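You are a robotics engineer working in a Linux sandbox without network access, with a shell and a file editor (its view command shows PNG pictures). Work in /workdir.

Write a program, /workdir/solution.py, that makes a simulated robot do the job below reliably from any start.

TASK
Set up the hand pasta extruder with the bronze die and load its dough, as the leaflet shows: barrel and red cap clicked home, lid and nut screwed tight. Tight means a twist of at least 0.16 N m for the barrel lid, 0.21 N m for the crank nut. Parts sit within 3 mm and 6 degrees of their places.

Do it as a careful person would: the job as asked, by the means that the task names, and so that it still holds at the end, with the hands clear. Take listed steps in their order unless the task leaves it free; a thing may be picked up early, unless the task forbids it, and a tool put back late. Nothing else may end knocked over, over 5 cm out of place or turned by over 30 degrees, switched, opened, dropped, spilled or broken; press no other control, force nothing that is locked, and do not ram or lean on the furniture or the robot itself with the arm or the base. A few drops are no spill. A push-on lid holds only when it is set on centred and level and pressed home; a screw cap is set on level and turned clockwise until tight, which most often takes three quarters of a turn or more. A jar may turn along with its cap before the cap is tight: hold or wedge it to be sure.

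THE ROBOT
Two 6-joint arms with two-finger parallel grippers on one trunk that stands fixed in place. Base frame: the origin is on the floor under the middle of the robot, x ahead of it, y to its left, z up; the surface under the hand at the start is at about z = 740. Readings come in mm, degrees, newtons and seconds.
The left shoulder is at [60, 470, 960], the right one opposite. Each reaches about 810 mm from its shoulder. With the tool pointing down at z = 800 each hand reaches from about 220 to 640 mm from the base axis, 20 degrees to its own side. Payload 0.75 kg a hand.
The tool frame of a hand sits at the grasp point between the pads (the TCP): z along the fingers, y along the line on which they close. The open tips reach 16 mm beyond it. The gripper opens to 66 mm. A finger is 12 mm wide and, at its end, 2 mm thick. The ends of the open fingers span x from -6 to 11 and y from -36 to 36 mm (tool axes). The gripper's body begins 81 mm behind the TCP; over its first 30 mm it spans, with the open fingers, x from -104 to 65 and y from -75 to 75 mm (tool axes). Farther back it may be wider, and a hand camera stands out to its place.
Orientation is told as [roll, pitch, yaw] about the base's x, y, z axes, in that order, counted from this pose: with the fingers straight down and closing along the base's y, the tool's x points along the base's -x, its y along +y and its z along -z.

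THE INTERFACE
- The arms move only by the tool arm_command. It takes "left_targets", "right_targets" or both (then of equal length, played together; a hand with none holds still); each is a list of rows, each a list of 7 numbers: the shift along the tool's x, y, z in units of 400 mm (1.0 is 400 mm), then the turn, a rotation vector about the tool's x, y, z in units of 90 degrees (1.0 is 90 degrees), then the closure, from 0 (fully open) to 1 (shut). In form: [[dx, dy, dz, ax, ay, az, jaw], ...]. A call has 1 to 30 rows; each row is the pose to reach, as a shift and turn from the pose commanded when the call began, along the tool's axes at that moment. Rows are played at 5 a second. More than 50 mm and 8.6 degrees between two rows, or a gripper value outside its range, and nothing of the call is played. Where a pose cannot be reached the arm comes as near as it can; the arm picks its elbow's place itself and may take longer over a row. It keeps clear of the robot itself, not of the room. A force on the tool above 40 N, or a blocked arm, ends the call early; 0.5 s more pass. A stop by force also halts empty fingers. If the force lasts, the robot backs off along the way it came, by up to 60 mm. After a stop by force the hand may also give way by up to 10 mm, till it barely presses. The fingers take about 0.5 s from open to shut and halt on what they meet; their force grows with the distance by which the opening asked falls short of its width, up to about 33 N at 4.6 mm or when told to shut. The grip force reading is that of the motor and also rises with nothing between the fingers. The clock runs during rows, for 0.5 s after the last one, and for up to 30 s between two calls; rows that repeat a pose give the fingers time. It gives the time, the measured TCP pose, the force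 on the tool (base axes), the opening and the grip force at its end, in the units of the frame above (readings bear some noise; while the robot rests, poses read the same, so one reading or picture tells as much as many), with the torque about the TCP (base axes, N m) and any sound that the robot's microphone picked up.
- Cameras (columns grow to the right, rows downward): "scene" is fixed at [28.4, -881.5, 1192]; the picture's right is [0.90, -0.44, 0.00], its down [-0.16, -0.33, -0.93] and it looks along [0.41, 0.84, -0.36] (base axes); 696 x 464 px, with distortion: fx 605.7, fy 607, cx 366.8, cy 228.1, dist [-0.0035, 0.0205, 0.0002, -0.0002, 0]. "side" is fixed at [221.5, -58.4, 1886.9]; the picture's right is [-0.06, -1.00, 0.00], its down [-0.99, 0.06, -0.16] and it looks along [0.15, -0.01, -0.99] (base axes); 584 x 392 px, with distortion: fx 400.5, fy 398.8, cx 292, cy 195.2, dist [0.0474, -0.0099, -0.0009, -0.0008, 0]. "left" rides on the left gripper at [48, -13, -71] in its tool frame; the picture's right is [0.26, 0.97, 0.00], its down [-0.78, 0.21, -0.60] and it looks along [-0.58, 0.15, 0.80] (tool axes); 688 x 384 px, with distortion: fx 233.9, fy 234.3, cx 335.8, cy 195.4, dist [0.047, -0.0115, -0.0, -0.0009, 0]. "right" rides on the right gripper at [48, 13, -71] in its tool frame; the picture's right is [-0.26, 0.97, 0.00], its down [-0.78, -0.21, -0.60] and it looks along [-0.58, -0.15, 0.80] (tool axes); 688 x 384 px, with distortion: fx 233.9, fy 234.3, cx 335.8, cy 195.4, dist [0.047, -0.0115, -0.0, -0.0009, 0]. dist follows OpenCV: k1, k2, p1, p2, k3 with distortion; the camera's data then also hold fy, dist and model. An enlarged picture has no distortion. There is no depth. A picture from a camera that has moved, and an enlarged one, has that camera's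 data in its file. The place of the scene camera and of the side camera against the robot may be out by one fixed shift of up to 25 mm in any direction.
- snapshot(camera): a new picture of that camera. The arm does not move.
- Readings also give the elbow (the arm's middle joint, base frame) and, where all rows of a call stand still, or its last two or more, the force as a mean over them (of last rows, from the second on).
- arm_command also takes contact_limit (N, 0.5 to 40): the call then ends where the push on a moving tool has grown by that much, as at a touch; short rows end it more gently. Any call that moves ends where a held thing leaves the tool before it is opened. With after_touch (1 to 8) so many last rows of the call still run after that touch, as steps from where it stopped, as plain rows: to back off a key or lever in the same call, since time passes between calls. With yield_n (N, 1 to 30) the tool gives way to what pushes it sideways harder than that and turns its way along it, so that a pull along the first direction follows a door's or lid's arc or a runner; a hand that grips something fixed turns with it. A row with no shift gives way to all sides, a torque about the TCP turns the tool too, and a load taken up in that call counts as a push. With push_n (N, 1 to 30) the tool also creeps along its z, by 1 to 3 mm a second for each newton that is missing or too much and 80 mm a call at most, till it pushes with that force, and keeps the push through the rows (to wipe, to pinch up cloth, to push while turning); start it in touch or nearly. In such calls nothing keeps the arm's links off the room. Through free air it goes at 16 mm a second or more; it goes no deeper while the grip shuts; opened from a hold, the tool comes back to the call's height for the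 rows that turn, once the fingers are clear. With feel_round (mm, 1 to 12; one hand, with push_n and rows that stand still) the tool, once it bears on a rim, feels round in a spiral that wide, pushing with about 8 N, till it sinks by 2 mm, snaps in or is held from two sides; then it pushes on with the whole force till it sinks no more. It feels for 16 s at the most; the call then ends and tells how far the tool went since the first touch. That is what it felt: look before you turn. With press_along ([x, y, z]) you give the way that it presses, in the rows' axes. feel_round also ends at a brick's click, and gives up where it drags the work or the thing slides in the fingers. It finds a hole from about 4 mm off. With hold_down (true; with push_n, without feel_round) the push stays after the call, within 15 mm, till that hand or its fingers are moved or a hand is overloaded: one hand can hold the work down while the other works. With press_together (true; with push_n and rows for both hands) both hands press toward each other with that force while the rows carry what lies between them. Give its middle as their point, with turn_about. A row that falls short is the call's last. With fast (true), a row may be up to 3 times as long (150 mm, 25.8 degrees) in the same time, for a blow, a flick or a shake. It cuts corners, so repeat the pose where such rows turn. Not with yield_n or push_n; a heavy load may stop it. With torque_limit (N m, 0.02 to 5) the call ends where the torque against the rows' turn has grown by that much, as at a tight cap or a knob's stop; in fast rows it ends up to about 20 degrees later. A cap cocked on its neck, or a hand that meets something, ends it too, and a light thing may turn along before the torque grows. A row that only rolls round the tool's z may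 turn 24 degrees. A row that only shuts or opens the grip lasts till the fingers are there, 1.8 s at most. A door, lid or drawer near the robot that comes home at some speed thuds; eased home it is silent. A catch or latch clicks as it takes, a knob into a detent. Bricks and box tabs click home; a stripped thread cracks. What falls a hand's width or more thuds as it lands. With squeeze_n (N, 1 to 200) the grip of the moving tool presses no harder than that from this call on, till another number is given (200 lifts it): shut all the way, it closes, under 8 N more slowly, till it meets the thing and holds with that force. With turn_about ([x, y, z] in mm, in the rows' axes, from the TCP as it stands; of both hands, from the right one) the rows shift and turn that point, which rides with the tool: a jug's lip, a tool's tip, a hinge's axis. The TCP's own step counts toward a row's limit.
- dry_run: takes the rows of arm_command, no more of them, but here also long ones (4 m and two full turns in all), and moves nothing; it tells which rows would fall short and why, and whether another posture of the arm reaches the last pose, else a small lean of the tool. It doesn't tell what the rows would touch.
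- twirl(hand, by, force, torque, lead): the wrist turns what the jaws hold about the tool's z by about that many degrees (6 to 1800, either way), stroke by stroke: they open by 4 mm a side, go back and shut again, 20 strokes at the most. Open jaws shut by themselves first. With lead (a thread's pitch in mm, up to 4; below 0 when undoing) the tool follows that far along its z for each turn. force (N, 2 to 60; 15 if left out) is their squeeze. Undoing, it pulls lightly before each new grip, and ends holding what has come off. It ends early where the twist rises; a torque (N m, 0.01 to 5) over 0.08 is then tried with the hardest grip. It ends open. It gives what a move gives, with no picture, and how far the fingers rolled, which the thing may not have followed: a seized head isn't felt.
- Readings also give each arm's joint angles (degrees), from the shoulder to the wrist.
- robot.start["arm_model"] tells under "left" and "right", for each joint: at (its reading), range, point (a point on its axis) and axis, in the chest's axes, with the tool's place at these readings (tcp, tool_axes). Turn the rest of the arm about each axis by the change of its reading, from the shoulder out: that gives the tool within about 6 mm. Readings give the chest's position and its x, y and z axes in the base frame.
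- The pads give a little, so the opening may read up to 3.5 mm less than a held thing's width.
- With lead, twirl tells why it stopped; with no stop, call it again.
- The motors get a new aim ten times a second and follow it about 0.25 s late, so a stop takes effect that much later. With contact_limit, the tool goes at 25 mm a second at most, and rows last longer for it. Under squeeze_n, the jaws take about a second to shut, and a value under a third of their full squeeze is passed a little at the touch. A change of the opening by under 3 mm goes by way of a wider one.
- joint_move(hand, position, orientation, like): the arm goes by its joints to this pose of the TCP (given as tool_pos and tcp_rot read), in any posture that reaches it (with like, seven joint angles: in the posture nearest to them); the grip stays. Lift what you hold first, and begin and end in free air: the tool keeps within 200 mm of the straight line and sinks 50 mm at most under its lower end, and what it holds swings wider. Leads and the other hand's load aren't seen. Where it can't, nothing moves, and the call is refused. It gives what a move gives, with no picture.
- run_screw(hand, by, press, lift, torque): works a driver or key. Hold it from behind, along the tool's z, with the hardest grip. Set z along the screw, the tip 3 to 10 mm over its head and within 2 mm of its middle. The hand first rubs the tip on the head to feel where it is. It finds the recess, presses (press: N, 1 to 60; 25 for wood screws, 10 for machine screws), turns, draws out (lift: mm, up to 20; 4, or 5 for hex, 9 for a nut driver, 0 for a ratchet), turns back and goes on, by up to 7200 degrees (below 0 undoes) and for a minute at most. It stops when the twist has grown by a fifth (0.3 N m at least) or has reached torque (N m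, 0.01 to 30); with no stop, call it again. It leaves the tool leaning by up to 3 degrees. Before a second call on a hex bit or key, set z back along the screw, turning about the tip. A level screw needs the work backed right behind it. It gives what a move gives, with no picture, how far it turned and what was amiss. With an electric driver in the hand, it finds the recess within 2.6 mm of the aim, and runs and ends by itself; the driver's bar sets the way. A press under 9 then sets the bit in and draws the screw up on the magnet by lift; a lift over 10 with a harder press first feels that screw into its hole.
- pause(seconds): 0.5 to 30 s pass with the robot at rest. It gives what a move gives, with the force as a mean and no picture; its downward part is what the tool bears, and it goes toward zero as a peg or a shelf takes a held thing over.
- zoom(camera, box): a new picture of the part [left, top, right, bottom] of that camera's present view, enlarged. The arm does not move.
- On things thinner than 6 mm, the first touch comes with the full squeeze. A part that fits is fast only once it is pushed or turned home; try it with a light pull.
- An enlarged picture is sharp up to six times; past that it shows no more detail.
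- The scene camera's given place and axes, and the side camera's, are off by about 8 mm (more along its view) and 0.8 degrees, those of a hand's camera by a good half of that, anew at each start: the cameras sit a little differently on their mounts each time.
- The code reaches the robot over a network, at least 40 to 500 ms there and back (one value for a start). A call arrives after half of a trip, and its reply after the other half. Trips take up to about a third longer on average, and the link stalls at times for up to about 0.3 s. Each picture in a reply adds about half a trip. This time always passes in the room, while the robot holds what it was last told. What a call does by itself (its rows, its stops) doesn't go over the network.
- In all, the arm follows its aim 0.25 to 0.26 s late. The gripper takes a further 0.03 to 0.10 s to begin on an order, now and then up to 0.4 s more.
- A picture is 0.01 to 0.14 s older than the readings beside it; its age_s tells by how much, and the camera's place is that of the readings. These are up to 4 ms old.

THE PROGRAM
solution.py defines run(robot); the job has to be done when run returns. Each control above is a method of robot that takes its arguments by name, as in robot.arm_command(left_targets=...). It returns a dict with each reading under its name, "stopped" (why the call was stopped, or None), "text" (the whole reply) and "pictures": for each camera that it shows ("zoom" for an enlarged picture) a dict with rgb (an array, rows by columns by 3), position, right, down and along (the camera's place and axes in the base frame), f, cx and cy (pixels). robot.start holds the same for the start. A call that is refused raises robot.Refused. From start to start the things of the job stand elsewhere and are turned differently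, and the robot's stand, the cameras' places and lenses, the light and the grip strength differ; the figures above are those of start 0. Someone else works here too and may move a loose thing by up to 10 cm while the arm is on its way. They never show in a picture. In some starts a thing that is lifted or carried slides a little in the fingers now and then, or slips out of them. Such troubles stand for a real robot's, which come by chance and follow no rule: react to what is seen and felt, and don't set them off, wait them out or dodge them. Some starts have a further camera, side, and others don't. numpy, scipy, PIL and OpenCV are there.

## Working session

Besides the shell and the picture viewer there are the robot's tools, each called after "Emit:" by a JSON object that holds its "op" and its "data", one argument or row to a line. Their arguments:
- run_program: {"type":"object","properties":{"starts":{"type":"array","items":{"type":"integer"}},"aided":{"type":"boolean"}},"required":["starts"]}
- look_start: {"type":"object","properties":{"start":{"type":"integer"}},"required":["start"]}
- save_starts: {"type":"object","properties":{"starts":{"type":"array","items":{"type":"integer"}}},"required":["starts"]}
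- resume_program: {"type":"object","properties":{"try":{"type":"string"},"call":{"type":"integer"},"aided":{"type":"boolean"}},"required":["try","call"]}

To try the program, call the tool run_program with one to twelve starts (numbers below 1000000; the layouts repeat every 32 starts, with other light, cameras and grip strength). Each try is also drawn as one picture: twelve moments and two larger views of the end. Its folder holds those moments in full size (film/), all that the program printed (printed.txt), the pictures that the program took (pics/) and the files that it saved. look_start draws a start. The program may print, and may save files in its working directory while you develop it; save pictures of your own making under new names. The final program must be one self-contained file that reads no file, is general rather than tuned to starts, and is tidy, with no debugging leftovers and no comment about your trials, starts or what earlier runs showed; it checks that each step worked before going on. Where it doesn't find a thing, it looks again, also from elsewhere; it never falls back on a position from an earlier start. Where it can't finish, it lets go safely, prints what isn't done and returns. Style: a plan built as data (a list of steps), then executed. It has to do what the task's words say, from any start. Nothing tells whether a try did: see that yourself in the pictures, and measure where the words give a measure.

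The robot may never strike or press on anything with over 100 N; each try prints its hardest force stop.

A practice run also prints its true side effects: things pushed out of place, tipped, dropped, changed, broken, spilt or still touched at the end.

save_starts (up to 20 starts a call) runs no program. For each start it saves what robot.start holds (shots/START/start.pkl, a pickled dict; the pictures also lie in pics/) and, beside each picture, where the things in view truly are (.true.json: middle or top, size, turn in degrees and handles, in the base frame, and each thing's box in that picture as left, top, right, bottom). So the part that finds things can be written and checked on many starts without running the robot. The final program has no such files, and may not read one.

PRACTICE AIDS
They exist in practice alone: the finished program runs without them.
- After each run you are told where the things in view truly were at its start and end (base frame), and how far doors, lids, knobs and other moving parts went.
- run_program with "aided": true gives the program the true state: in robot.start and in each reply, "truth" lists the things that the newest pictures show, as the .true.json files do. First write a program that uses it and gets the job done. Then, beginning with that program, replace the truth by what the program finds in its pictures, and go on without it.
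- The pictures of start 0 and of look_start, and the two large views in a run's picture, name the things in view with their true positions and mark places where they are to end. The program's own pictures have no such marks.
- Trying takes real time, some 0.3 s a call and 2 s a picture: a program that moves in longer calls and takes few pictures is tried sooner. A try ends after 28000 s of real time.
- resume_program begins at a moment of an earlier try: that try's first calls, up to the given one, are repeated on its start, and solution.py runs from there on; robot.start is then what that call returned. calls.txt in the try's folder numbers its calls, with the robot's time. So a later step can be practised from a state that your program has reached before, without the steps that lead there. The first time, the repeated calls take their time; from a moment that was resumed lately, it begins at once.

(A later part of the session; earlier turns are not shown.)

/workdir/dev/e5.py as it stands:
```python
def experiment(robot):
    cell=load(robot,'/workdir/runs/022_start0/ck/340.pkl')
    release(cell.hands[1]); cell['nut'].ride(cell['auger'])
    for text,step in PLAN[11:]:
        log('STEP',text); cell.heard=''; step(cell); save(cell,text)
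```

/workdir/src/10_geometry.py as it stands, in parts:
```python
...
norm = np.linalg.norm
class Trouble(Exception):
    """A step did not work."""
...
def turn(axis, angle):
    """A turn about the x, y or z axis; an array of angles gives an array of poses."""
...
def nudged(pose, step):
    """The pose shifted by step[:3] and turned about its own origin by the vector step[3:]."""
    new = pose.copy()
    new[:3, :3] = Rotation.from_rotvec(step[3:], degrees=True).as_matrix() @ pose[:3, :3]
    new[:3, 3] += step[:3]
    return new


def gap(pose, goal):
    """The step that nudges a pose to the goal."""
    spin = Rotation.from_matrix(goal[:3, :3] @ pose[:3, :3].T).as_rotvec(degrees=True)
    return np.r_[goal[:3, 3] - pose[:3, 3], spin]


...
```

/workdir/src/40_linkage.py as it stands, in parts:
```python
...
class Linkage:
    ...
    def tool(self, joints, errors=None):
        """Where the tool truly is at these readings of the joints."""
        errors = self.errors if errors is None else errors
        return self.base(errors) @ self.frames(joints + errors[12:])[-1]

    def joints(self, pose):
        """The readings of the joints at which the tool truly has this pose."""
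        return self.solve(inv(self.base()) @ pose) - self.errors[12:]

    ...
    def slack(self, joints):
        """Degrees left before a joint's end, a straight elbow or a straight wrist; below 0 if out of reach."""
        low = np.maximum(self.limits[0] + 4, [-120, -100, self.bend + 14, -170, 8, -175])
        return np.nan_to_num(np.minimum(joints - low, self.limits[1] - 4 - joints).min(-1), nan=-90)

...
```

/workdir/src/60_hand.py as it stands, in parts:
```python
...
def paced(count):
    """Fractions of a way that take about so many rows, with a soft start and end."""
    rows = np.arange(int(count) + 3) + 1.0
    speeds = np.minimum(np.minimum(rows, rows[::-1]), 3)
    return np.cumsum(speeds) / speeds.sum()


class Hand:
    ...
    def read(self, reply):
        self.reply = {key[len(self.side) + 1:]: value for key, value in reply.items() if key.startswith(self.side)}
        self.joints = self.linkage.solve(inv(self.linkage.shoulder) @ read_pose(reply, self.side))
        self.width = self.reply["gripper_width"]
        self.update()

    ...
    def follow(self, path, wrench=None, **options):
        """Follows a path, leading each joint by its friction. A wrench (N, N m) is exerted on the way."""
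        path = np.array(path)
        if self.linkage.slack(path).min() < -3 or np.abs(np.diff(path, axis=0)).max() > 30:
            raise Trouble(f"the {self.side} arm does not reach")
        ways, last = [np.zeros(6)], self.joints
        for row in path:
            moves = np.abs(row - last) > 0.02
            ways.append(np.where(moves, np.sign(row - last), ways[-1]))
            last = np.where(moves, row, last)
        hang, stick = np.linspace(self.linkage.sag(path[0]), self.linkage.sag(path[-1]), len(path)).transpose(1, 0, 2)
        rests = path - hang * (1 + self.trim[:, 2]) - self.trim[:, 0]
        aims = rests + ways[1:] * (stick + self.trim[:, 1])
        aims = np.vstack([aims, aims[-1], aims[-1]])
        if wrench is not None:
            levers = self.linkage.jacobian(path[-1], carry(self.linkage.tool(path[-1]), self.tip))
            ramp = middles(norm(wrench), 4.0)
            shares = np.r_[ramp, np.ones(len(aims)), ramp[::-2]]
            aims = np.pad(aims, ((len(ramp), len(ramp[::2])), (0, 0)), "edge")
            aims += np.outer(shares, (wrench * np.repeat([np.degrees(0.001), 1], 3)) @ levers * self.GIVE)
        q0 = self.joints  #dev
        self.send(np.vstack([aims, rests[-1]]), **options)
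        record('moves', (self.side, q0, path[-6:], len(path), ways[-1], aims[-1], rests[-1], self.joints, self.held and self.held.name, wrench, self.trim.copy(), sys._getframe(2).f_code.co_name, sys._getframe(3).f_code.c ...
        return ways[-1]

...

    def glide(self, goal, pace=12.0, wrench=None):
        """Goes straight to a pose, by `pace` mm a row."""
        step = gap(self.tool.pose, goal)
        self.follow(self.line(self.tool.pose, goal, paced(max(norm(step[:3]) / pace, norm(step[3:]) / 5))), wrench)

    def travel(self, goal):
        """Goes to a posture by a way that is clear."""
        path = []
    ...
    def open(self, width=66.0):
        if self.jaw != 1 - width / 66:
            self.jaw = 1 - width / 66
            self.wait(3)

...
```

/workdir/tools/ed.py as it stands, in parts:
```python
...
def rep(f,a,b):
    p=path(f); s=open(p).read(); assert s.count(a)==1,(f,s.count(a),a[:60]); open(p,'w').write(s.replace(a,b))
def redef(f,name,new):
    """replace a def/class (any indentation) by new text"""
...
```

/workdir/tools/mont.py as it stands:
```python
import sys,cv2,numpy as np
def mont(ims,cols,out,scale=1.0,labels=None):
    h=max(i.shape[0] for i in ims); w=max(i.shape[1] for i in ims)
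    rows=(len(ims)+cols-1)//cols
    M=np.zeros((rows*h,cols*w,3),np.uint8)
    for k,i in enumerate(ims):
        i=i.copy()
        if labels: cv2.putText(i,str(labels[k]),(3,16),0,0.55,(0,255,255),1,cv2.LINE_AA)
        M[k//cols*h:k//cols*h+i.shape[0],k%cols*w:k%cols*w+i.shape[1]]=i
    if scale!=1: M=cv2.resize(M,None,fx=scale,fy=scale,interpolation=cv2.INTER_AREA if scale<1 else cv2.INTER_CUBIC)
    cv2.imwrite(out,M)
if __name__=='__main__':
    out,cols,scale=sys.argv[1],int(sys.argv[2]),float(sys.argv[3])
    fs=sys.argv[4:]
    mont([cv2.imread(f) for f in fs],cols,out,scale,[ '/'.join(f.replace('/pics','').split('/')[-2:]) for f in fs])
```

```bash
cd /workdir && cat src/85_fitting.py
```

```text
# ---------------------------------------------------------------- fitting a part

HOVER = 14.0
CAMERA_DOUBT = loose(0.7, 0.7, 0.15, 0.15)
PLAY = {"barrel": loose(0.15, 0.15, 1, 1), "auger": loose(0.2, 0.15, 0.2, 4), "crank": loose(0.5, 0.3, 2, 3),
        "wire arm": loose(0.2, 0.2, 1, 4)}


def measure(cell, views, part=None, play=None, reaches=(4, 2, 1, 0.6)):
    """Fits all that is built so far, and one more part, to the views. Returns how well that part is confirmed."""
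    built = [thing for thing in cell.things if cell["stand"] in thing.chain() or thing is part]
    free = {thing: PLAY[thing.name] for thing in built if thing.name in PLAY}
    free.update({view.camera: CAMERA_DOUBT for view in views})
    free[part] = doubt(part, *play)
    before = {b: b.pose for b in free}  #dev
    fit(list(itertools.product(views, built)), free, reaches)
    outlines = [Outline(view, part) for view in views]
    support = np.average([line.support() for line in outlines], weights=[len(line.rows) + 0.1 for line in outlines])
    log('  measure', part.name, gap(before[part], part.pose), 'sup', support, 'lean', lean(cell['barrel'].pose) if cell['barrel'].rides else ''); show('m' + part.name, views, [part] + [b for b in built if b is not part])  #dev
    return support


class Put:
    """The step of putting a part on its seat, given in the frame of its base.

    `catches` are the heights over the seat at which it may catch on its way down; `radius` is that of the joint.
    A part that has to click is pressed with each of the `forces` until it does.
    """

    def __init__(self, part, base, seat, catches, radius, forces=(), way=None):
        self.names, self.seat, self.catches, self.radius, self.forces = (part, base), seat, catches, radius, forces
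        self.way = np.array(way or [shift(z=catches[0] / 2), shift(z=catches[0] + 25)])

    @property
    def goal(self):
        return self.base.pose @ self.seat

    @property
    def height(self):
        return gap(self.goal, self.part.pose)[2]

    def joint(self, height):
        """Points round the place where the part's foot is at a given height."""
        rim = [(self.radius, 0, height + z) for z in (-20, -5, 10, 25)]
        return carry(self.goal @ turn("z", ALL_ROUND[::2]), rim).reshape(-1, 3)

    def __call__(self, cell):
        self.cell, (self.part, self.base) = cell, (cell[name] for name in self.names)
        self.offer()
        self.insert()
        self.press()
        release(self.hand)
        self.verify()

    def offer(self):
        """Brings the part over its seat, with the other hand's camera looking on."""
        part = self.part
        self.hand = hand = fetch(self.cell, part, self.goal, self.way)
        self.seat = inv(self.base.pose) @ best_twin(hand, self.goal, self.way)
        tool = self.goal @ inv(part.local)
        go(hand, self.way[-1] @ tool)
        joint = self.joint(self.catches[-1])
        across = (joint.mean(0) - hand.camera.pose[:3, 3]) * [1, 1, 0]
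        ghosts = hand.ghost(tool) + hand.ghost(tool @ shift(z=-STAND_OFF)) + hand.ghost(self.way[0] @ tool)
        hand.other.open()
        hand.other.travel(hand.other.vantage(joint, 200, 20, across, ignore=[part, self.base], avoid=ghosts))
        check_hold(hand)

    def views(self, points):
        """Views of the part and of some points from both hands."""
        hand = self.hand
        views = [looker.zoom(np.r_[self.part.points, points], 8) for looker in (hand, hand.other)]
        if self.part.shape.radius > 45:
            views.append(hand.other.zoom(points, 8))
            views[-1].camera = views[-2].camera
        return views

    def gauge(self):
        """Measures the held part against those that it is to join."""
        views = self.views(np.r_[self.joint(self.height), self.joint(self.catches[-1])])
        if measure(self.cell, views, self.part, IN_HAND) < 0.55:
            raise Trouble(f"the {self.part.name} has slipped")

    def insert(self):
        """Lowers the part past each place where it may catch; where it does, lifts it and aims anew."""
        hand, part, offset = self.hand, self.part, np.zeros(3)
        bring(hand, self.goal @ shift(z=self.catches[0] + HOVER), 6)
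        for catch in self.catches:
            self.gauge()
            for attempt in range(12):
                if self.height < catch - 2.5:
                    break
                if attempt:
                    bring(hand, shift(*offset) @ self.goal @ shift(z=catch + HOVER), 6)
                    self.gauge()
                bring(hand, shift(*offset) @ self.goal @ shift(z=catch - 9), 3)
                miss = gap(self.goal @ shift(z=self.height), part.pose)
                log('  peck', catch, self.height, miss, 'offset', offset)  #dev
                offset[:2] = np.clip(offset[:2] - 0.5 * miss[:2], -3, 3)
            else:
                raise Trouble(f"the {part.name} does not go on")
        if self.height > 1:
            bring(hand, self.goal @ shift(z=-1), 4)
        log('  down', gap(self.goal, part.pose))  #dev

    def press(self):
        for force in self.forces:
            if "snap" in self.cell.heard:
                break
            bring(self.hand, self.goal, 3, force * DOWN)
            log('  press', force, gap(self.goal, self.part.pose))  #dev

    def verify(self):
        part = self.part
        part.ride(self.base)
        part.local = self.seat
        support = measure(self.cell, self.views(self.joint(0)), part, (1, 2, 2, 3))
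        off = gap(self.goal, part.pose)
        log('  VERIFY', part.name, off, support, brief(part.name))  #dev
        if support < 0.55 or norm(off[:3]) > 2.2:
            part.ride(None)
            raise Trouble(f"the {part.name} is not on its seat")


class Load(Put):
    """The step of letting a ball go just inside the funnel, so that it comes to lie at a given height in the hopper."""

    def __init__(self, part, height):
        super().__init__(part, "barrel", HOPPER @ shift(z=121), (12,), 26)
        self.rest = HOPPER @ shift(z=height)

    def insert(self):
        self.gauge()
        bring(self.hand, self.goal, 5)

    def verify(self):
        part, hand = self.part, self.hand
        part.ride(self.base)
        part.local = self.rest
        top = part.points[part.points[:, 2] > part.middle[2]]
        park(hand.other)
        hand.open()
        hand.travel(hand.vantage(top, 200, 90, ignore=[part]))
        support = measure(self.cell, [hand.zoom(top, 20)], part, (1.5, 2, 0.1, 0.1))
        log('  VERIFY', part.name, gap(self.base.pose @ self.rest, part.pose), support, true('ball'))  #dev
        if support < 0.5:
            part.ride(None)
            raise Trouble(f"the {part.name} is not in the hopper")


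# ---------------------------------------------------------------- turning things

def swing(hand, axis, tool, end, pace, **options):
    """Takes the tool, given in the frame `axis`, round that frame's z axis to an angle."""
    start = angle_of(hand, axis, tool, end)
    angles = start + (end - start) * paced(abs(end - start) / pace)
    hand.follow(hand.linkage.joints(axis @ turn("z", angles) @ tool), **options)


def angle_of(hand, axis, tool, near):
    return near + wrap(bearing((inv(axis) @ hand.tool.pose @ inv(tool))[:, 0]) - near)


def workable(hand, path, part, opening):
    """Which postures of a path are in easy reach, clear of all but the part, and near the one before."""
    fine = hand.linkage.slack(path) > 4
    if fine.any():
        fine[fine] = hand.room(path[fine], hand.cell.but(part), opening) > 1
    fine[1:] &= ~(np.abs(np.diff(path, axis=0)).max(1) > 20)
    return fine


def lead(cell, part, knob, angle):
    """Takes a swinging part's knob loosely between the left fingers and leads it to an angle on the stand."""
    hand, stand = cell.hands[0], cell["stand"]
    axis = shift(*part.pose[:3, 3]) @ turn("z", bearing(stand.pose[:, 0]))
    start = angle + wrap(bearing((inv(axis) @ part.pose)[:, 0]) - angle)
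    angles = np.linspace(start, angle, int(abs(start - angle) / 5) + 2)
    choices = []
    for heading, tilt in itertools.product((0, 165, 180, 195, 210), range(20, 76, 5)):
        tool = pointing(knob.place, heading, tilt) @ shift(-2, 0, -4)
        paths = [hand.linkage.joints(axis @ turn("z", angles) @ tool @ shift(z=-back)) for back in (0, STAND_OFF)]
        if all(workable(hand, path, part, knob.opening).all() for path in paths):
            choices.append((hand.strain(np.array(paths)).max() - tilt / 20 + (wrap(heading, 180) / 25) ** 2, tool))
    if not choices:
        raise Trouble(f"the {part.name} cannot be led round")
    tool = min(choices, key=lambda choice: choice[0])[1]
    log('lead', start, 180 - lean(tool), bearing(tool[:, 2]))  #dev
    go(hand, axis @ turn("z", start) @ tool @ shift(z=-STAND_OFF))
    hand.grip = knob
    hand.open(knob.opening)
    close_in(hand, axis @ turn("z", start) @ tool, 4)
    hand.open(knob.width + 2)
    swing(hand, axis, tool, angle, 3)


class Screw:
    """The step of screwing down a part that lies on its thread, until it takes a twist (as read, in N m).

    When tight it is `height` over the stand's foot. The crank is held meanwhile if it would turn along.
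    """

    def __init__(self, part, height, pitch, twist, hold_crank=False):
        self.name, self.height, self.pitch, self.twist, self.hold_crank = part, height, pitch, twist, hold_crank

    def __call__(self, cell):
        self.cell, self.part = cell, cell[self.name]
        part, grip = self.part, self.part.kind.grips[0]
        if self.hold_crank:
            lead(cell, cell["crank"], CRANK_KNOB, 90)
        hands = cell.hands[1:] if self.hold_crank else cell.hands
        _, hand, tool, low, high = max((arc for hand in hands for arc in self.arcs(hand)), key=lambda arc: arc[0])
        log('screw', hand.side, 180 - lean(tool), low, high)  #dev
        middle = self.axis @ turn("z", (low + high) / 2) @ tool
        if not self.hold_crank:
            park(hand.other)
        hand.travel(hand.linkage.joints(middle @ shift(z=-STAND_OFF)))
        hand.grip = grip
        hand.open(grip.opening)
        close_in(hand, middle)
        for stroke in range(int(1800 / (high - low))):
            swing(hand, self.axis, tool, high, 7)
            measure(cell, [hand.zoom(part.points, 20)], part, (0.1, 1, 0.1, 0.1))
            to_go = (self.axis[2, 3] - TABLE - self.height) / self.pitch * 360
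            log('  stroke', stroke, 'to go', to_go, gap(self.axis @ turn('z', high) @ tool, hand.tool.pose)[:3], brief(part.name, 'crank'))  #dev
            grasp(hand, part, grip)
            try:
                swing(hand, self.axis, tool, low, 5 if to_go > 300 else 2, torque_limit=0.25)
            except Stopped:
                save(cell, 'stopped')  #dev
                if self.prove(hand, tool):
                    break
            hand.open(grip.opening)
        else:
            raise Trouble(f"the {part.name} does not get tight")
        hand.open(grip.opening)
        swing(hand, self.axis, tool, (low + high) / 2, 7)
        release(hand)
        if self.hold_crank:
            release(hand.other)

    @property
    def axis(self):
        return self.cell["stand"].pose @ shift(z=self.part.pose[2, 3] - TABLE)

    def arcs(self, hand):
        """The (worth, hand, tool pose, lowest and highest heading) of each stroke that the hand can make."""
        grip, headings = self.part.kind.grips[0], np.arange(-150, 151, 2.5)
        for tool in grip.poses[(TILTS >= 30) & (TILTS <= 90), 0]:
            path = hand.linkage.joints(self.axis @ turn("z", headings) @ tool)
            fine = workable(hand, path, self.part, grip.opening)
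            if self.hold_crank:
                fine &= hand.room(path, hand.other.bodies, grip.opening) > 12
            ends = np.flatnonzero(np.diff(np.r_[False, fine, False])).reshape(-1, 2)
            for first, last in ends - [0, 1]:
                back = self.axis @ turn("z", headings[(first + last) // 2]) @ tool @ [shift(z=-z) for z in range(0, 71, 10)]
                if workable(hand, hand.linkage.joints(back), self.part, grip.opening).all():
                    worth = min(headings[last] - headings[first], 120) + lean(tool) / 4
                    yield worth, hand, tool, headings[first], headings[last]

    def prove(self, hand, tool):
        """Turns on by small steps. Tells whether the twist was reached."""
        start = angle_of(hand, self.axis, tool, 0)
        for more in np.arange(1, 13) * 1.5:
            hand.glide(self.axis @ turn("z", start - more) @ tool)
            hand.zoom(); log('  prove', more, angle_of(hand, self.axis, tool, 0) - start, hand.reply['torque'], hand.width, hand.other.reply['contact_force'], brief(self.name, 'crank', 'barrel'))  #dev
            if hand.reply["torque"][2] > self.twist:
                return True
        return False


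CRANK_KNOB = Grip((86.5, 0, 42), 21.8, play=12)
WIRE_KNOB = Grip((134.6, 0, 12), 14.8, play=10)
```

```bash
cd /workdir && cat tools/lg tools/ed.py tools/ov.py tools/build.py tools/offline.py; tools/lg 028 | tail -30; cat tools/lib.py | head -50
```

```text
#!/bin/bash
# lg RUN[_start] : compact log
r=${1/_/_start}; cat /workdir/runs/$r*/log.txt | sed 's/TRUE//g; s/\.0\([],\ ]\)/\1/g; s/  */ /g; s/\[ /[/g; s/-0\. /0 /g; s/\. / /g' | grep -v "joints allow a turn about the tool's z of: [^|]*$"
import re,glob
def path(f): return glob.glob(f'/workdir/src/{f}_*.py')[0] if isinstance(f,int) else '/workdir/'+f
def rep(f,a,b):
    p=path(f); s=open(p).read(); assert s.count(a)==1,(f,s.count(a),a[:60]); open(p,'w').write(s.replace(a,b))
def redef(f,name,new):
    """replace a def/class (any indentation) by new text"""
    p=path(f); L=open(p).read().split('\n'); I=[i for i,l in enumerate(L) if re.match(rf'\s*(def|class) {name}\b',l)]; assert len(I)==1,(name,I)
    i=I[0]; ind=len(L[i])-len(L[i].lstrip()); j=i+1
    while j<len(L) and (not L[j].strip() or len(L[j])-len(L[j].lstrip())>ind): j+=1
    if new.strip():
        while not L[j-1].strip(): j-=1
    open(p,'w').write('\n'.join(L[:i]+(new.strip('\n').split('\n') if new.strip() else [])+L[j:]))
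import sys,glob,cv2,numpy as np
# ov.py run cols scale pattern...  -> view/a.png (splits multi-view overlays into tiles)
run,cols,sc=sys.argv[1],int(sys.argv[2]),float(sys.argv[3]); T=[]
for p in sys.argv[4:]:
    for f in sorted(glob.glob(f'/workdir/runs/{run}*/o/*{p}*.jpg' if '_' not in run else f'/workdir/runs/{run.replace("_","_start")}/o/*{p}*.jpg')):
        im=cv2.imread(f); n=max(1,round(im.shape[1]/688)); w=im.shape[1]//n
        for k in range(n):
            t=cv2.resize(im[:,k*w:(k+1)*w],(int(688*sc),int(382*sc)),interpolation=cv2.INTER_AREA); cv2.putText(t,f.split('/')[-1][:-4],(3,12),0,.4,(0,0,255)); T.append(t)
while len(T)%cols: T.append(T[0]*0)
cv2.imwrite('/workdir/view/a.png',np.vstack([np.hstack(T[i:i+cols]) for i in range(0,len(T),cols)]))
import glob,sys
parts=[open(f).read().rstrip('\n') for f in sorted(glob.glob('/workdir/src/[0-9][0-9]_*.py'))]
extra=[open(f).read() if f.endswith('.py') else f for f in sys.argv[1:]]
s='\n\n\n'.join(parts+extra)+'\n'
if not extra: s=''.join(l for l in s.splitlines(True) if not l.rstrip().endswith('#dev'))
compile(s,'solution.py','exec'); open('/workdir/solution.py','w').write(s); print(len(s.splitlines()),'lines')
def offline(s):
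    cell=Cell(Still(s)); cell.floor=TABLE; T=truth(s)
    for t in T:
        if t['name'] not in TN: continue
        n=TN[t['name']]; sh=KINDS[n].shape; R=turn('z',t['yaw']+(90 if n=='stand' else 0))
        if n in('crank','barrel') and t['tilt']>45: R=R@turn('x',t['tilt'])
        P=shift(*t['centre'])@R@shift(*-sh.middle); P[2,3]+=max(740,t['foot_top_z'][0])-carry(P,sh.skin)[:,2].min()
        cell.things.append(Part(n+('2' if cell[n] else ''),n,P))
    if not cell['stand']: cell.things.append(Part('stand','stand',shift(165,115)@shift(*cell['steel die'].pose[:3,3])))
    cell.things.append(Part('leaflet','leaflet',cell['stand'].pose@shift(225)))
    return cell
up=lambda d:np.array([shift(z=d/2),shift(z=d+20)])
SEATS=[('pan','stand',shift(-7.5,0,12.2)@turn('z',90),np.array([shift(z=10),shift(-60,0,12),shift(-115,0,15)])),
('wire arm','stand',POST@shift(z=49.8)@turn('z',164.5),up(31)),('die','stand',shift(z=67.3),up(21)),('cap','stand',POST@shift(z=70),up(11)),
('barrel','stand',shift(z=74)@turn('z',-90),up(15)),('funnel','barrel',HOPPER@shift(z=95.4),up(10)),('auger','stand',shift(z=89)@turn('z',45),up(135)),
('lid','barrel',shift(z=137.2),up(68)),('crank','stand',shift(z=244)@turn('z',135),up(35)),('nut','stand',shift(z=265.7),up(13)),
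('ball','barrel',HOPPER@shift(z=112),up(20)),('ball2','barrel',HOPPER@shift(z=112),up(20)),('pusher','barrel',HOPPER@shift(z=89),up(43))]
 342 799 0.8 STEP screw the nut tight
 342 799 1 lead 136.22 50.00 180.00
 346 812.1 1.1 close in [-0.5 -0.3 1 ]
 348 819.1 1.3 screw right 60.00 2.50 112.50
 350 827.3 1.3 close in [-0.1 0.5 -0.3]
 352 830.5 1.6 measure nut [-0.7 0.1 0.1 0 -0.2 0.3] sup 0.95 lean 0.34
 352 830.5 1.6 stroke 0 to go 1276.81 [0.7 0.8 1.7] nut[472, 2, 1023] y-163 t1 crank[472, 47, 1015] y89 t5
 355 840.1 1.7 Traceback (most recent call last):
 File "solution.py", line 1887, in run
 try: experiment(robot)
 ~~~~~~~~~~^^^^^^^
 File "solution.py", line 1900, in experiment
 log('STEP',text); cell.heard=''; step(cell); save(cell,text)
 ~~~~^^^^^^
 File "solution.py", line 1735, in __call__
 swing(hand, self.axis, tool, high, 7)
 ~~~~~^^^^^^^^^^^^^^^^^^^^^^^^^^^^^^^^
 File "solution.py", line 1670, in swing
 hand.follow(hand.linkage.joints(axis @ turn("z", angles) @ tool), **options)
 ~~~~~~~~~~~^^^^^^^^^^^^^^^^^^^^^^^^^^^^^^^^^^^^^^^^^^^^^^^^^^^^^^^^^^^^^^^^^
 File "solution.py", line 969, in follow
 raise Trouble(f"the {self.side} arm does not reach")
<run_path>.Trouble: the right arm does not reach

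 355 840.1 1.7 END
import glob,sys,pickle,json,time,os
sys.path.insert(0,'/workdir/tools')
for _f in sorted(glob.glob('/workdir/src/[0-9][0-9]_*.py')):
    exec(compile(open(_f).read(),_f,'exec'))
from mont import mont
from plot import plot
np.set_printoptions(suppress=True,linewidth=220,precision=2)
def campose(p):
    T=np.eye(4); R=np.c_[p['right'],p['down'],p['along']]; u,_,v=np.linalg.svd(R); T[:3,:3]=u@v; T[:3,3]=p['position']; return T
def overlay(view,bodies,k=1,crop=None,most=900,col=None):
    im=cv2.resize(np.ascontiguousarray(view.rgb[:,:,::-1]),None,fx=k,fy=k,interpolation=cv2.INTER_CUBIC); allp=[]
    for i,b in enumerate(bodies):
        o=Outline(view,b,most)
        if len(o.rows)<1: continue
        o.project(); allp.append(o.pixels)
        for p in (o.pixels+.5)*k-.5: cv2.circle(im,tuple(int(x) for x in np.round(p*16)),16,col or [(0,255,0),(255,0,255),(0,255,255),(255,255,0),(0,0,255)][i%5],-1,cv2.LINE_AA,4)
    if crop and allp:
        p=allp[0]*k; c=(p.min(0)+p.max(0))/2; r=np.ptp(p,axis=0).max()/2*1.12+4; s=crop/(2*r)
        im=cv2.warpAffine(im,np.array([[s,0,crop/2-s*c[0]],[0,s,crop/2-s*c[1]]]),(crop,crop),flags=cv2.INTER_AREA)
    return im
TN={'small floured pan':'pan','swing wire arm':'wire arm','bronze rigatoni die':'die','hopper funnel':'funnel','feed auger':'auger','extruder crank':'crank','firm dough ball':'ball','loop pusher':'pusher','post cap':'cap','extruder barrel':'barrel','barrel lid':'lid','crank nut':'nut','steel spaghetti die':'steel die','extruder stand':'stand','dough board':'board','drying block':'block'}
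def undist(p):
    K=np.array([[p['f'],0,p['cx']],[0,p['fy'],p['cy']],[0,0,1]]); K2=K.copy(); K2[1,1]=p['f']
    return dict(p,rgb=cv2.undistort(p['rgb'],K,np.array(p['dist']),None,K2))
class Still:
    def __init__(s,n): s.start=pickle.load(open(f'/workdir/shots/{n}/start.pkl','rb'))
    def zoom(s,camera,box): return {'pictures':{'zoom':undist(s.start['pictures'][camera])}}
def loadpic(f):
    p=json.load(open(f[:-4]+'.json')); p['rgb']=cv2.imread(f)[:,:,::-1].copy(); return p
def records(f):
    out=[]
    for g in sorted(glob.glob(f)):
        with open(g,'rb') as h:
            while True:
                try: out.append(pickle.load(h))
                except EOFError: break
    return out
def thaw(r):
    tag,n,V,B,S=r; P={t['name']:Part({'ball2':'second ball'}.get(t['name'],t['name']),t['pose']) for t in S+B}
    views=[View({**v,'rgb':cv2.imdecode(v['rgb'],1)},Body(None,v['pose']),[Body([PALM,FOREARM,UPPER_ARM,*FINGERS][i],p) for i,p in v['robot']]+list(P.values())) for v in V]
    return views,[P[t['name']] for t in B]
def log(*a): print(*[f'{x:.2f}' if isinstance(x,float) else x for x in a])
def show(*a): pass
def record(*a): pass
```

View /workdir/view/leafrect.png

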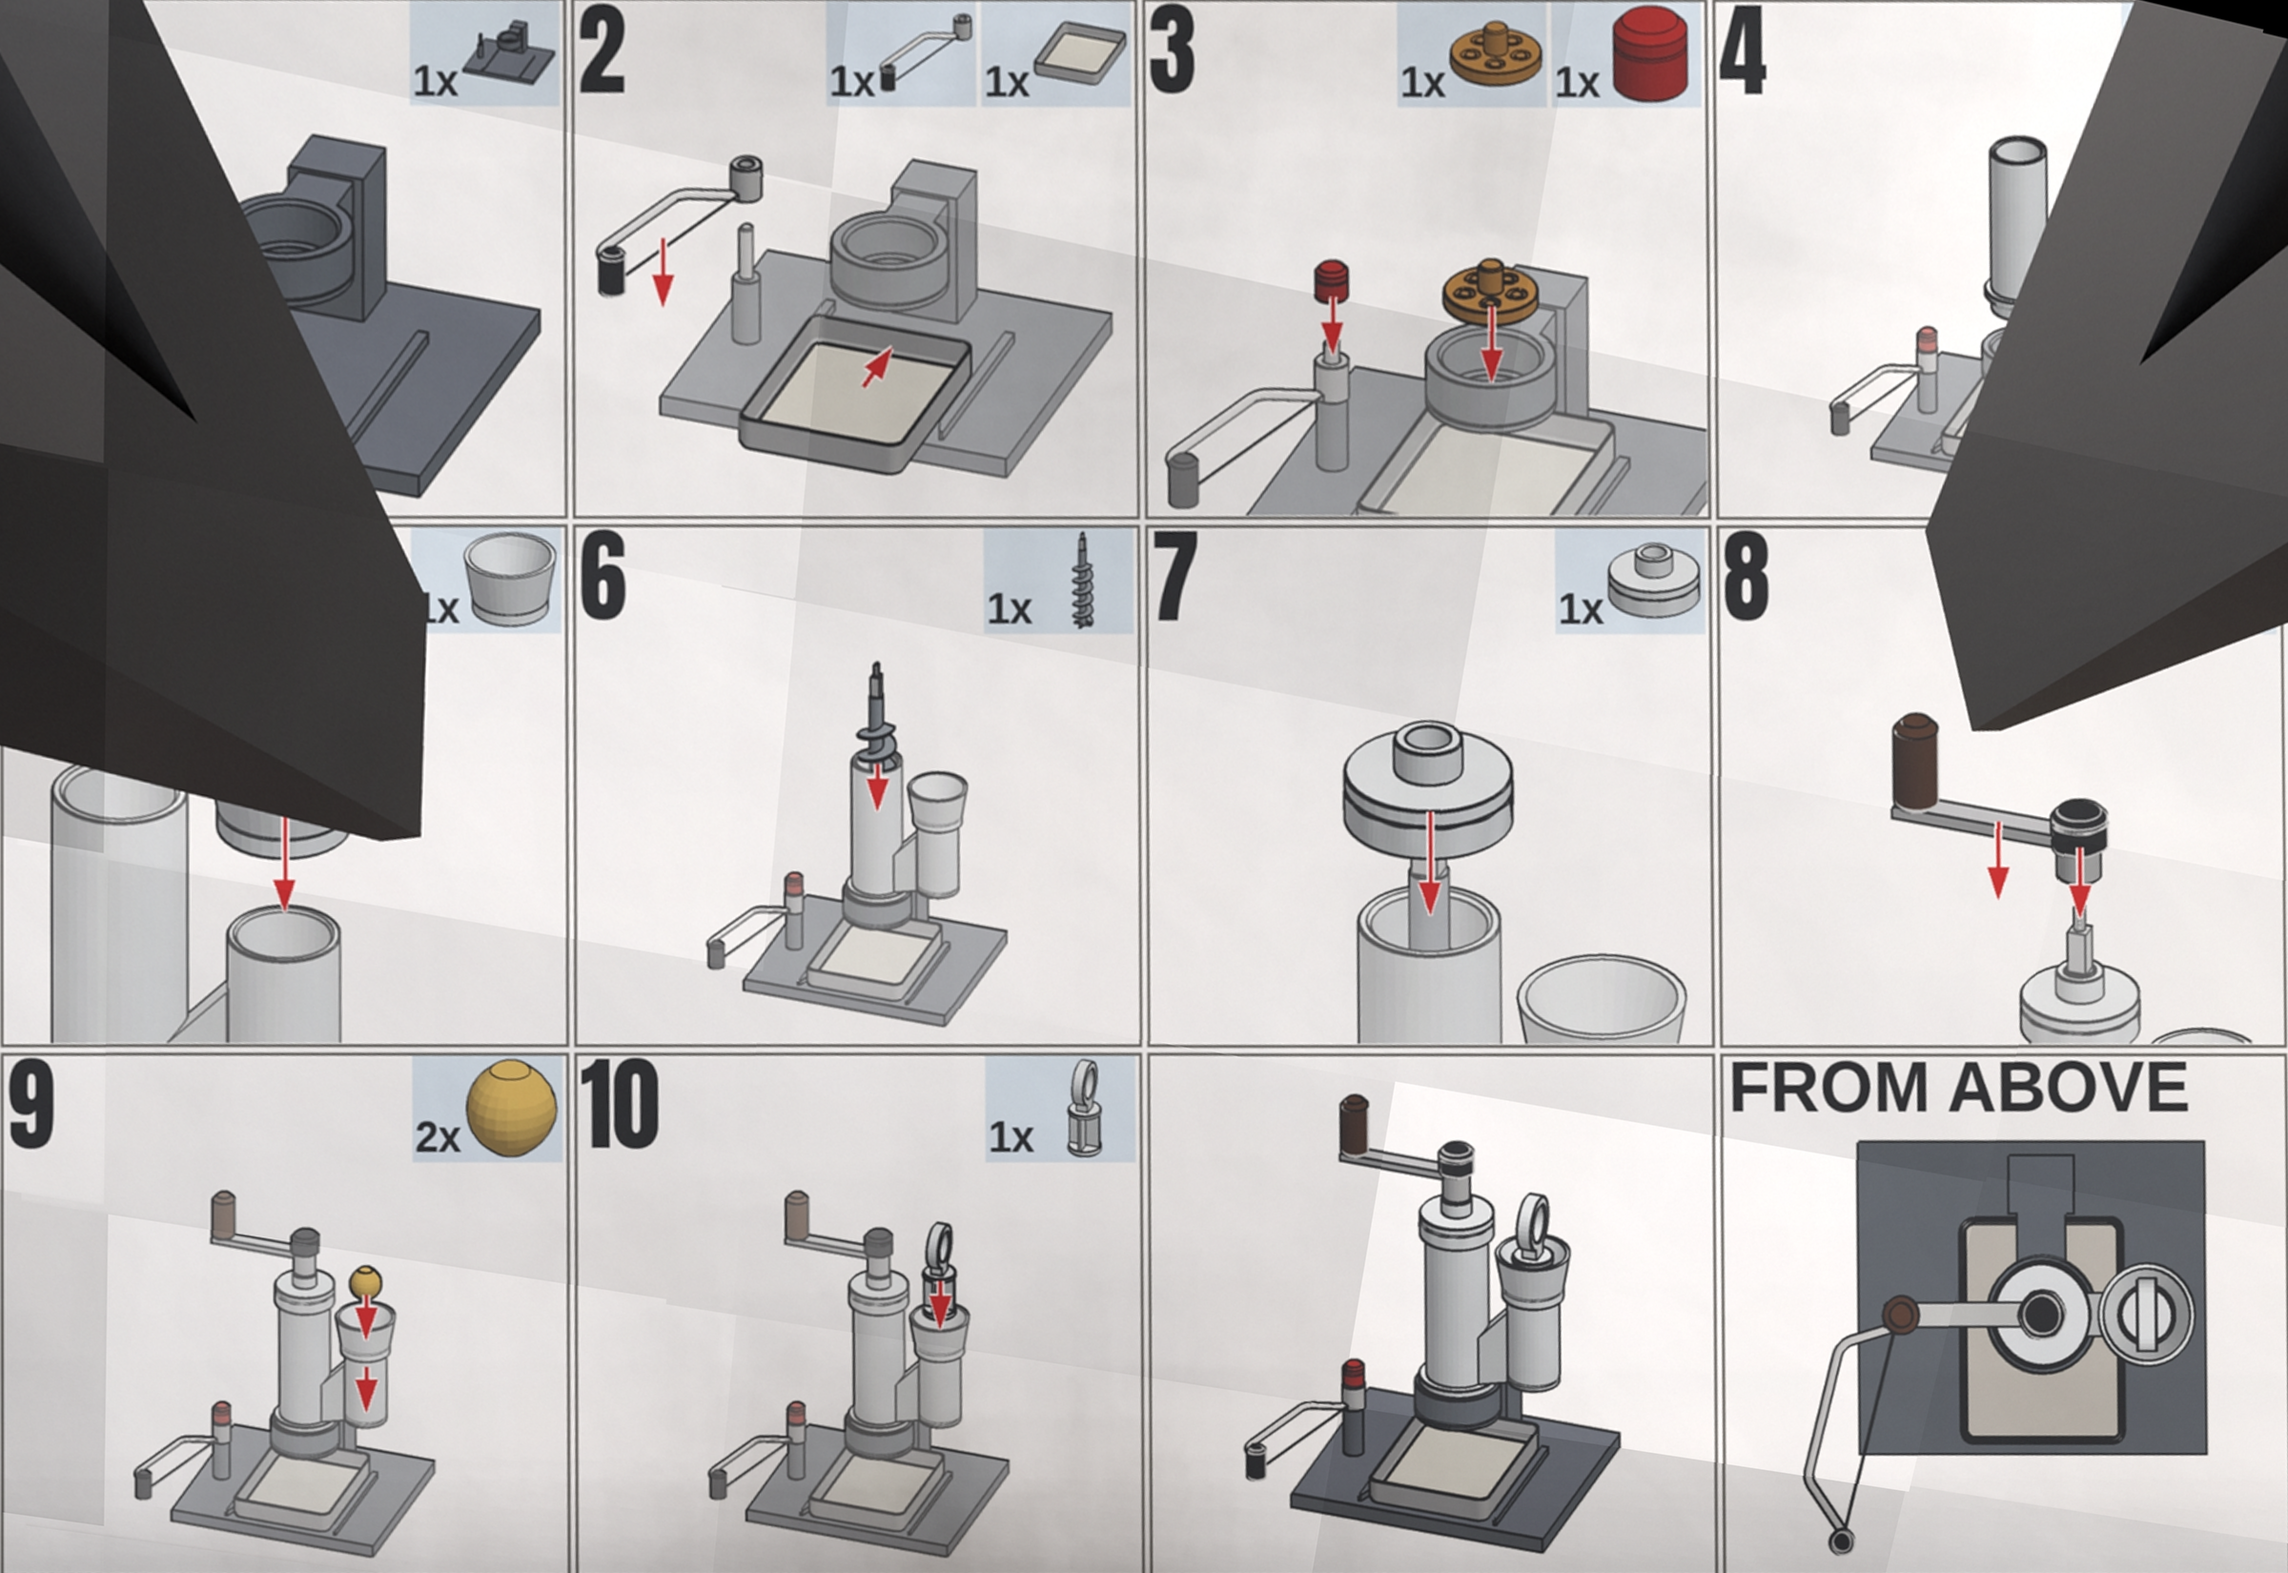

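```bash
cd /workdir && python3 - <<'E'
exec(open('tools/ed.py').read())
redef(60,'line','''
    def trace(self, poses, rows, wrench=None, **options):
        """Moves the tool through closely spaced poses in so many rows, but slower where a joint has to hurry."""
        path = self.linkage.joints(poses)
        steps = np.abs(np.diff(path, axis=0)).max(1)
        if self.linkage.slack(path)[1:].min() < min(-3, self.linkage.slack(path[0]) - 1) or not steps.max() < 30:
            raise Trouble(f"the {self.side} arm does not reach")
        times = np.r_[0, np.cumsum(np.maximum(steps / 9, (rows + 0.01) / len(steps)))]
        when = times[-1] * paced(times[-1])
        self.follow(np.array([np.interp(when, times, joint) for joint in path.T]).T, wrench, **options)
''')
redef(60,'glide','''
    def glide(self, goal, pace=12.0, wrench=None):
        """Goes straight to a pose, by `pace` mm a row."""
        step = gap(self.tool.pose, goal)
        poses = np.array([nudged(self.tool.pose, step * share) for share in np.linspace(0, 1, 40)])
        self.trace(poses, max(norm(step[:3]) / pace, norm(step[3:]) / 5), wrench)
''')
rep(60,'''        if self.linkage.slack(path).min() < -3 or np.abs(np.diff(path, axis=0)).max() > 30:
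            raise Trouble(f"the {self.side} arm does not reach")
''','')
rep(85,'''    angles = start + (end - start) * paced(abs(end - start) / pace)
    hand.follow(hand.linkage.joints(axis @ turn("z", angles) @ tool), **options)
''','''    hand.trace(axis @ turn("z", np.linspace(start, end, 120)) @ tool, abs(end - start) / pace, **options)
''')
E
python3 tools/build.py dev/base.py dev/e5.py
```

```text
1905 lines
```

Emit:
{"op": "resume_program", "data": {
  "try": "022_start0",
  "call": 340,
  "aided": true
}}

```text
start 0: the program ran to its end; ended at 1150 s after 122 calls; force stops 0; side effects: none; picture: runs/029_start0/film.png
truly, at the start (base frame, mm): small floured pan middle [315.0, 118.0, 750.0], turned -175.0 degrees; swing wire arm middle [401.0, 437.0, 751.0], turned 90.0 degrees; bronze rigatoni die middle [390.0, -184.0, 751.0], turned -165.0 degrees; hopper funnel middle [523.0, 204.0, 758.0], turned -82.0 degrees; feed auger middle [610.0, -134.0, 834.0], turned 101.0 degrees; extruder crank middle [293.0, -325.0, 751.0], turned -83.0 degrees; firm dough ball middle [590.0, 276.0, 754.0], turned -146.0 degrees; firm dough ball middle [431.0, 226.0, 754.0], turned -3.0 degrees; loop pusher middle [449.0, 318.0, 786.0], turned 86.0 degrees; post cap middle [273.0, -41.0, 748.0], turned -165.0 degrees; extruder barrel middle [562.0, -469.0, 815.0], turned 85.0 degrees; barrel lid middle [629.0, 41.0, 755.0], turned 176.0 degrees; crank nut middle [389.0, -353.0, 749.0], turned -50.0 degrees; steel spaghetti die middle [306.0, -115.0, 751.0], turned -90.0 degrees; extruder stand middle [481.0, 6.0, 785.0], turned -90.0 degrees; dough board middle [521.0, 315.0, 744.0], turned -90.0 degrees
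truly, at the end (base frame, mm): small floured pan middle [315.0, 118.0, 750.0], turned -175.0 degrees; swing wire arm middle [410.0, 118.0, 801.0], turned 165.0 degrees; hopper funnel middle [470.0, -64.0, 932.0], turned -169.0 degrees; feed auger middle [471.0, 1.0, 925.0], turned 86.0 degrees; extruder crank middle [473.0, 46.0, 1016.0], turned 86.0 degrees; firm dough ball middle [590.0, 276.0, 754.0], turned -146.0 degrees; firm dough ball middle [431.0, 226.0, 754.0], turned -3.0 degrees; loop pusher middle [449.0, 318.0, 786.0], turned 86.0 degrees; post cap middle [471.0, 88.0, 821.0], turned -142.0 degrees; extruder barrel middle [471.0, -27.0, 892.0], turned -91.0 degrees; barrel lid middle [471.0, 0.0, 970.0], turned -163.0 degrees; crank nut middle [471.0, 2.0, 1018.0], turned -122.0 degrees; extruder stand middle [481.0, 6.0, 785.0], turned -90.0 degrees; steel spaghetti die middle [306.0, -115.0, 751.0], turned -90.0 degrees; leaflet middle [776.0, -16.0, 873.0], turned -91.0 degrees; dough board middle [521.0, 315.0, 744.0], turned -90.0 degrees
<run_path>.Trouble: the nut does not get tight
```

```bash
cd /workdir && tools/lg 029 | cut -c1-220
```

```text
 342 799.2 1 STEP screw the nut tight
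 342 799.2 1.2 lead 136.22 50.00 180.00
 346 812.5 1.2 close in [-0.9 0.1 0 ]
 348 819.4 1.5 screw right 60.00 2.50 112.50
 350 827.8 1.6 close in [0.7 0.7 1 ]
 352 831.4 1.8 measure nut [-0.4 0.4 0.1 -0.1 -0.1 -0.3] sup 0.94 lean 0.41
 352 831.4 1.9 stroke 0 to go 1291.84 [0.4 0.4 2 ] nut[472, 2, 1023] y-163 t1 crank[472, 47, 1015] y89 t5
 359 851 2.1 measure nut [-1.1 -0.1 -0.4 0.1 -0.3 -0.4] sup 0.94 lean 0.13
 359 851 2.1 stroke 1 to go 1217.69 [1.2 1 1.1] nut[471, 2, 1022] y87 t1 crank[472, 46, 1016] y87 t5
 366 869.9 2.3 measure nut [-0.3 0.2 -0.4 0 -0.1 -0.2] sup 0.92 lean 0.05
 366 869.9 2.4 stroke 2 to go 1152.45 [0.6 0 2.1] nut[471, 2, 1022] y-23 t1 crank[473, 46, 1016] y86 t5
 373 890.4 2.7 measure nut [1.1 -0.1 -0.3 0.1 0.3 0.4] sup 0.95 lean 0.34
 373 890.4 2.7 stroke 3 to go 1095.62 [0.7 0.8 3 ] nut[472, 2, 1022] y-132 t1 crank[473, 46, 1016] y86 t6
 380 910.4 3 measure nut [-0.5 -0.2 -0.5 0.1 -0.1 0.3] sup 0.95 lean 0.25
 380 910.4 3 stroke 4 to go 1010.91 [1.2 0.7 1.6] nut[471, 2, 1022] y118 t1 crank[473, 46, 1016] y86 t6
 387 930.4 3.3 measure nut [0.8 -0.4 -0.4 0.2 0.3 5.7] sup 0.95 lean 0.58
 387 930.4 3.3 stroke 5 to go 946.61 [0.7 0 2.1] nut[472, 2, 1021] y8 t1 crank[473, 46, 1016] y86 t6
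 394 949.5 3.6 measure nut [0 0.1 -0.2 0 0 2.4] sup 0.96 lean 0.59
 394 949.5 3.7 stroke 6 to go 915.25 [-1.1 0.5 4.7] nut[472, 2, 1021] y-102 t1 crank[473, 46, 1016] y86 t6
 401 968.9 4 measure nut [-1.4 -0.1 -0.5 0.1 -0.4 2.1] sup 0.96 lean 0.42
 401 968.9 4 stroke 7 to go 821.36 [-0.2 0.6 2.6] nut[471, 1, 1021] y147 t1 crank[473, 46, 1016] y85 t6
 408 989.7 4.3 measure nut [0.4 1.2 -2.3 -0.3 0.1 -0.6] sup 0.95 lean 0.21
 408 989.7 4.4 stroke 8 to go 407.00 [0.5 -0.2 7.8] nut[471, 1, 1020] y37 t1 crank[473, 46, 1016] y86 t6
 415 1009.8 4.7 measure nut [1.4 1.8 0.1 -0.5 0.4 -1.9] sup 0.93 lean 0.52
 415 1009.8 4.8 stroke 9 to go 422.66 [0 0.6 0.7] nut[472, 2, 1020] y-73 t1 crank[473, 46, 1016] y87 t6
 422 1029.6 5.1 measure nut [-2.1 -1.9 -0.2 0.6 -0.6 0.3] sup 0.92 lean 0.91
 422 1029.6 5.1 stroke 10 to go 393.56 [0.8 0.6 0.6] nut[470, 2, 1020] y175 t0 crank[473, 46, 1016] y85 t6
 429 1050.4 5.4 measure nut [0.2 0.2 -0.2 -0.1 0.1 1.5] sup 0.93 lean 0.66
 429 1050.4 5.4 stroke 11 to go 363.28 [1.3 0 0.5] nut[471, 1, 1019] y65 t0 crank[473, 46, 1016] y85 t6
 436 1070.2 5.7 measure nut [0.7 -0.7 0 0.2 0.2 0 ] sup 0.94 lean 0.69
 436 1070.2 5.7 stroke 12 to go 367.87 [-0.4 -0.4 5.9] nut[472, 2, 1019] y-45 t1 crank[473, 46, 1016] y86 t6
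 443 1089.8 5.9 measure nut [1.4 0.5 -0.3 -0.1 0.5 0.4] sup 0.93 lean 0.77
 443 1089.8 5.9 stroke 13 to go 311.11 [0.5 0.7 0.5] nut[473, 2, 1019] y-156 t1 crank[474, 46, 1016] y87 t6
 450 1109.7 6.2 measure nut [-2 0.3 0 0 -0.6 0.1] sup 0.94 lean 0.45
 450 1109.7 6.2 stroke 14 to go 317.79 [0.6 1.2 2.7] nut[471, 2, 1018] y93 t1 crank[473, 46, 1016] y86 t6
 457 1130.1 6.6 measure nut [0.2 -0.9 -0.2 0.3 0.1 -3 ] sup 0.95 lean 0.60
 457 1130.1 6.6 stroke 15 to go 273.29 [1.1 0.3 -0.4] nut[471, 2, 1018] y-14 t1 crank[472, 46, 1016] y87 t5
 462 1149.5 6.6 Traceback (most recent call last):
 File "solution.py", line 1891, in run
 try: experiment(robot)
 ~~~~~~~~~~^^^^^^^
 File "solution.py", line 1904, in experiment
 log('STEP',text); cell.heard=''; step(cell); save(cell,text)
 ~~~~^^^^^^
 File "solution.py", line 1752, in __call__
 raise Trouble(f"the {part.name} does not get tight")
<run_path>.Trouble: the nut does not get tight

 462 1149.5 6.6 END
```

```bash
cd /workdir && rm -f view/a.png && python3 tools/ov.py 029 2 1 0352 0401 0408 0457
```

```text
(no output)
```

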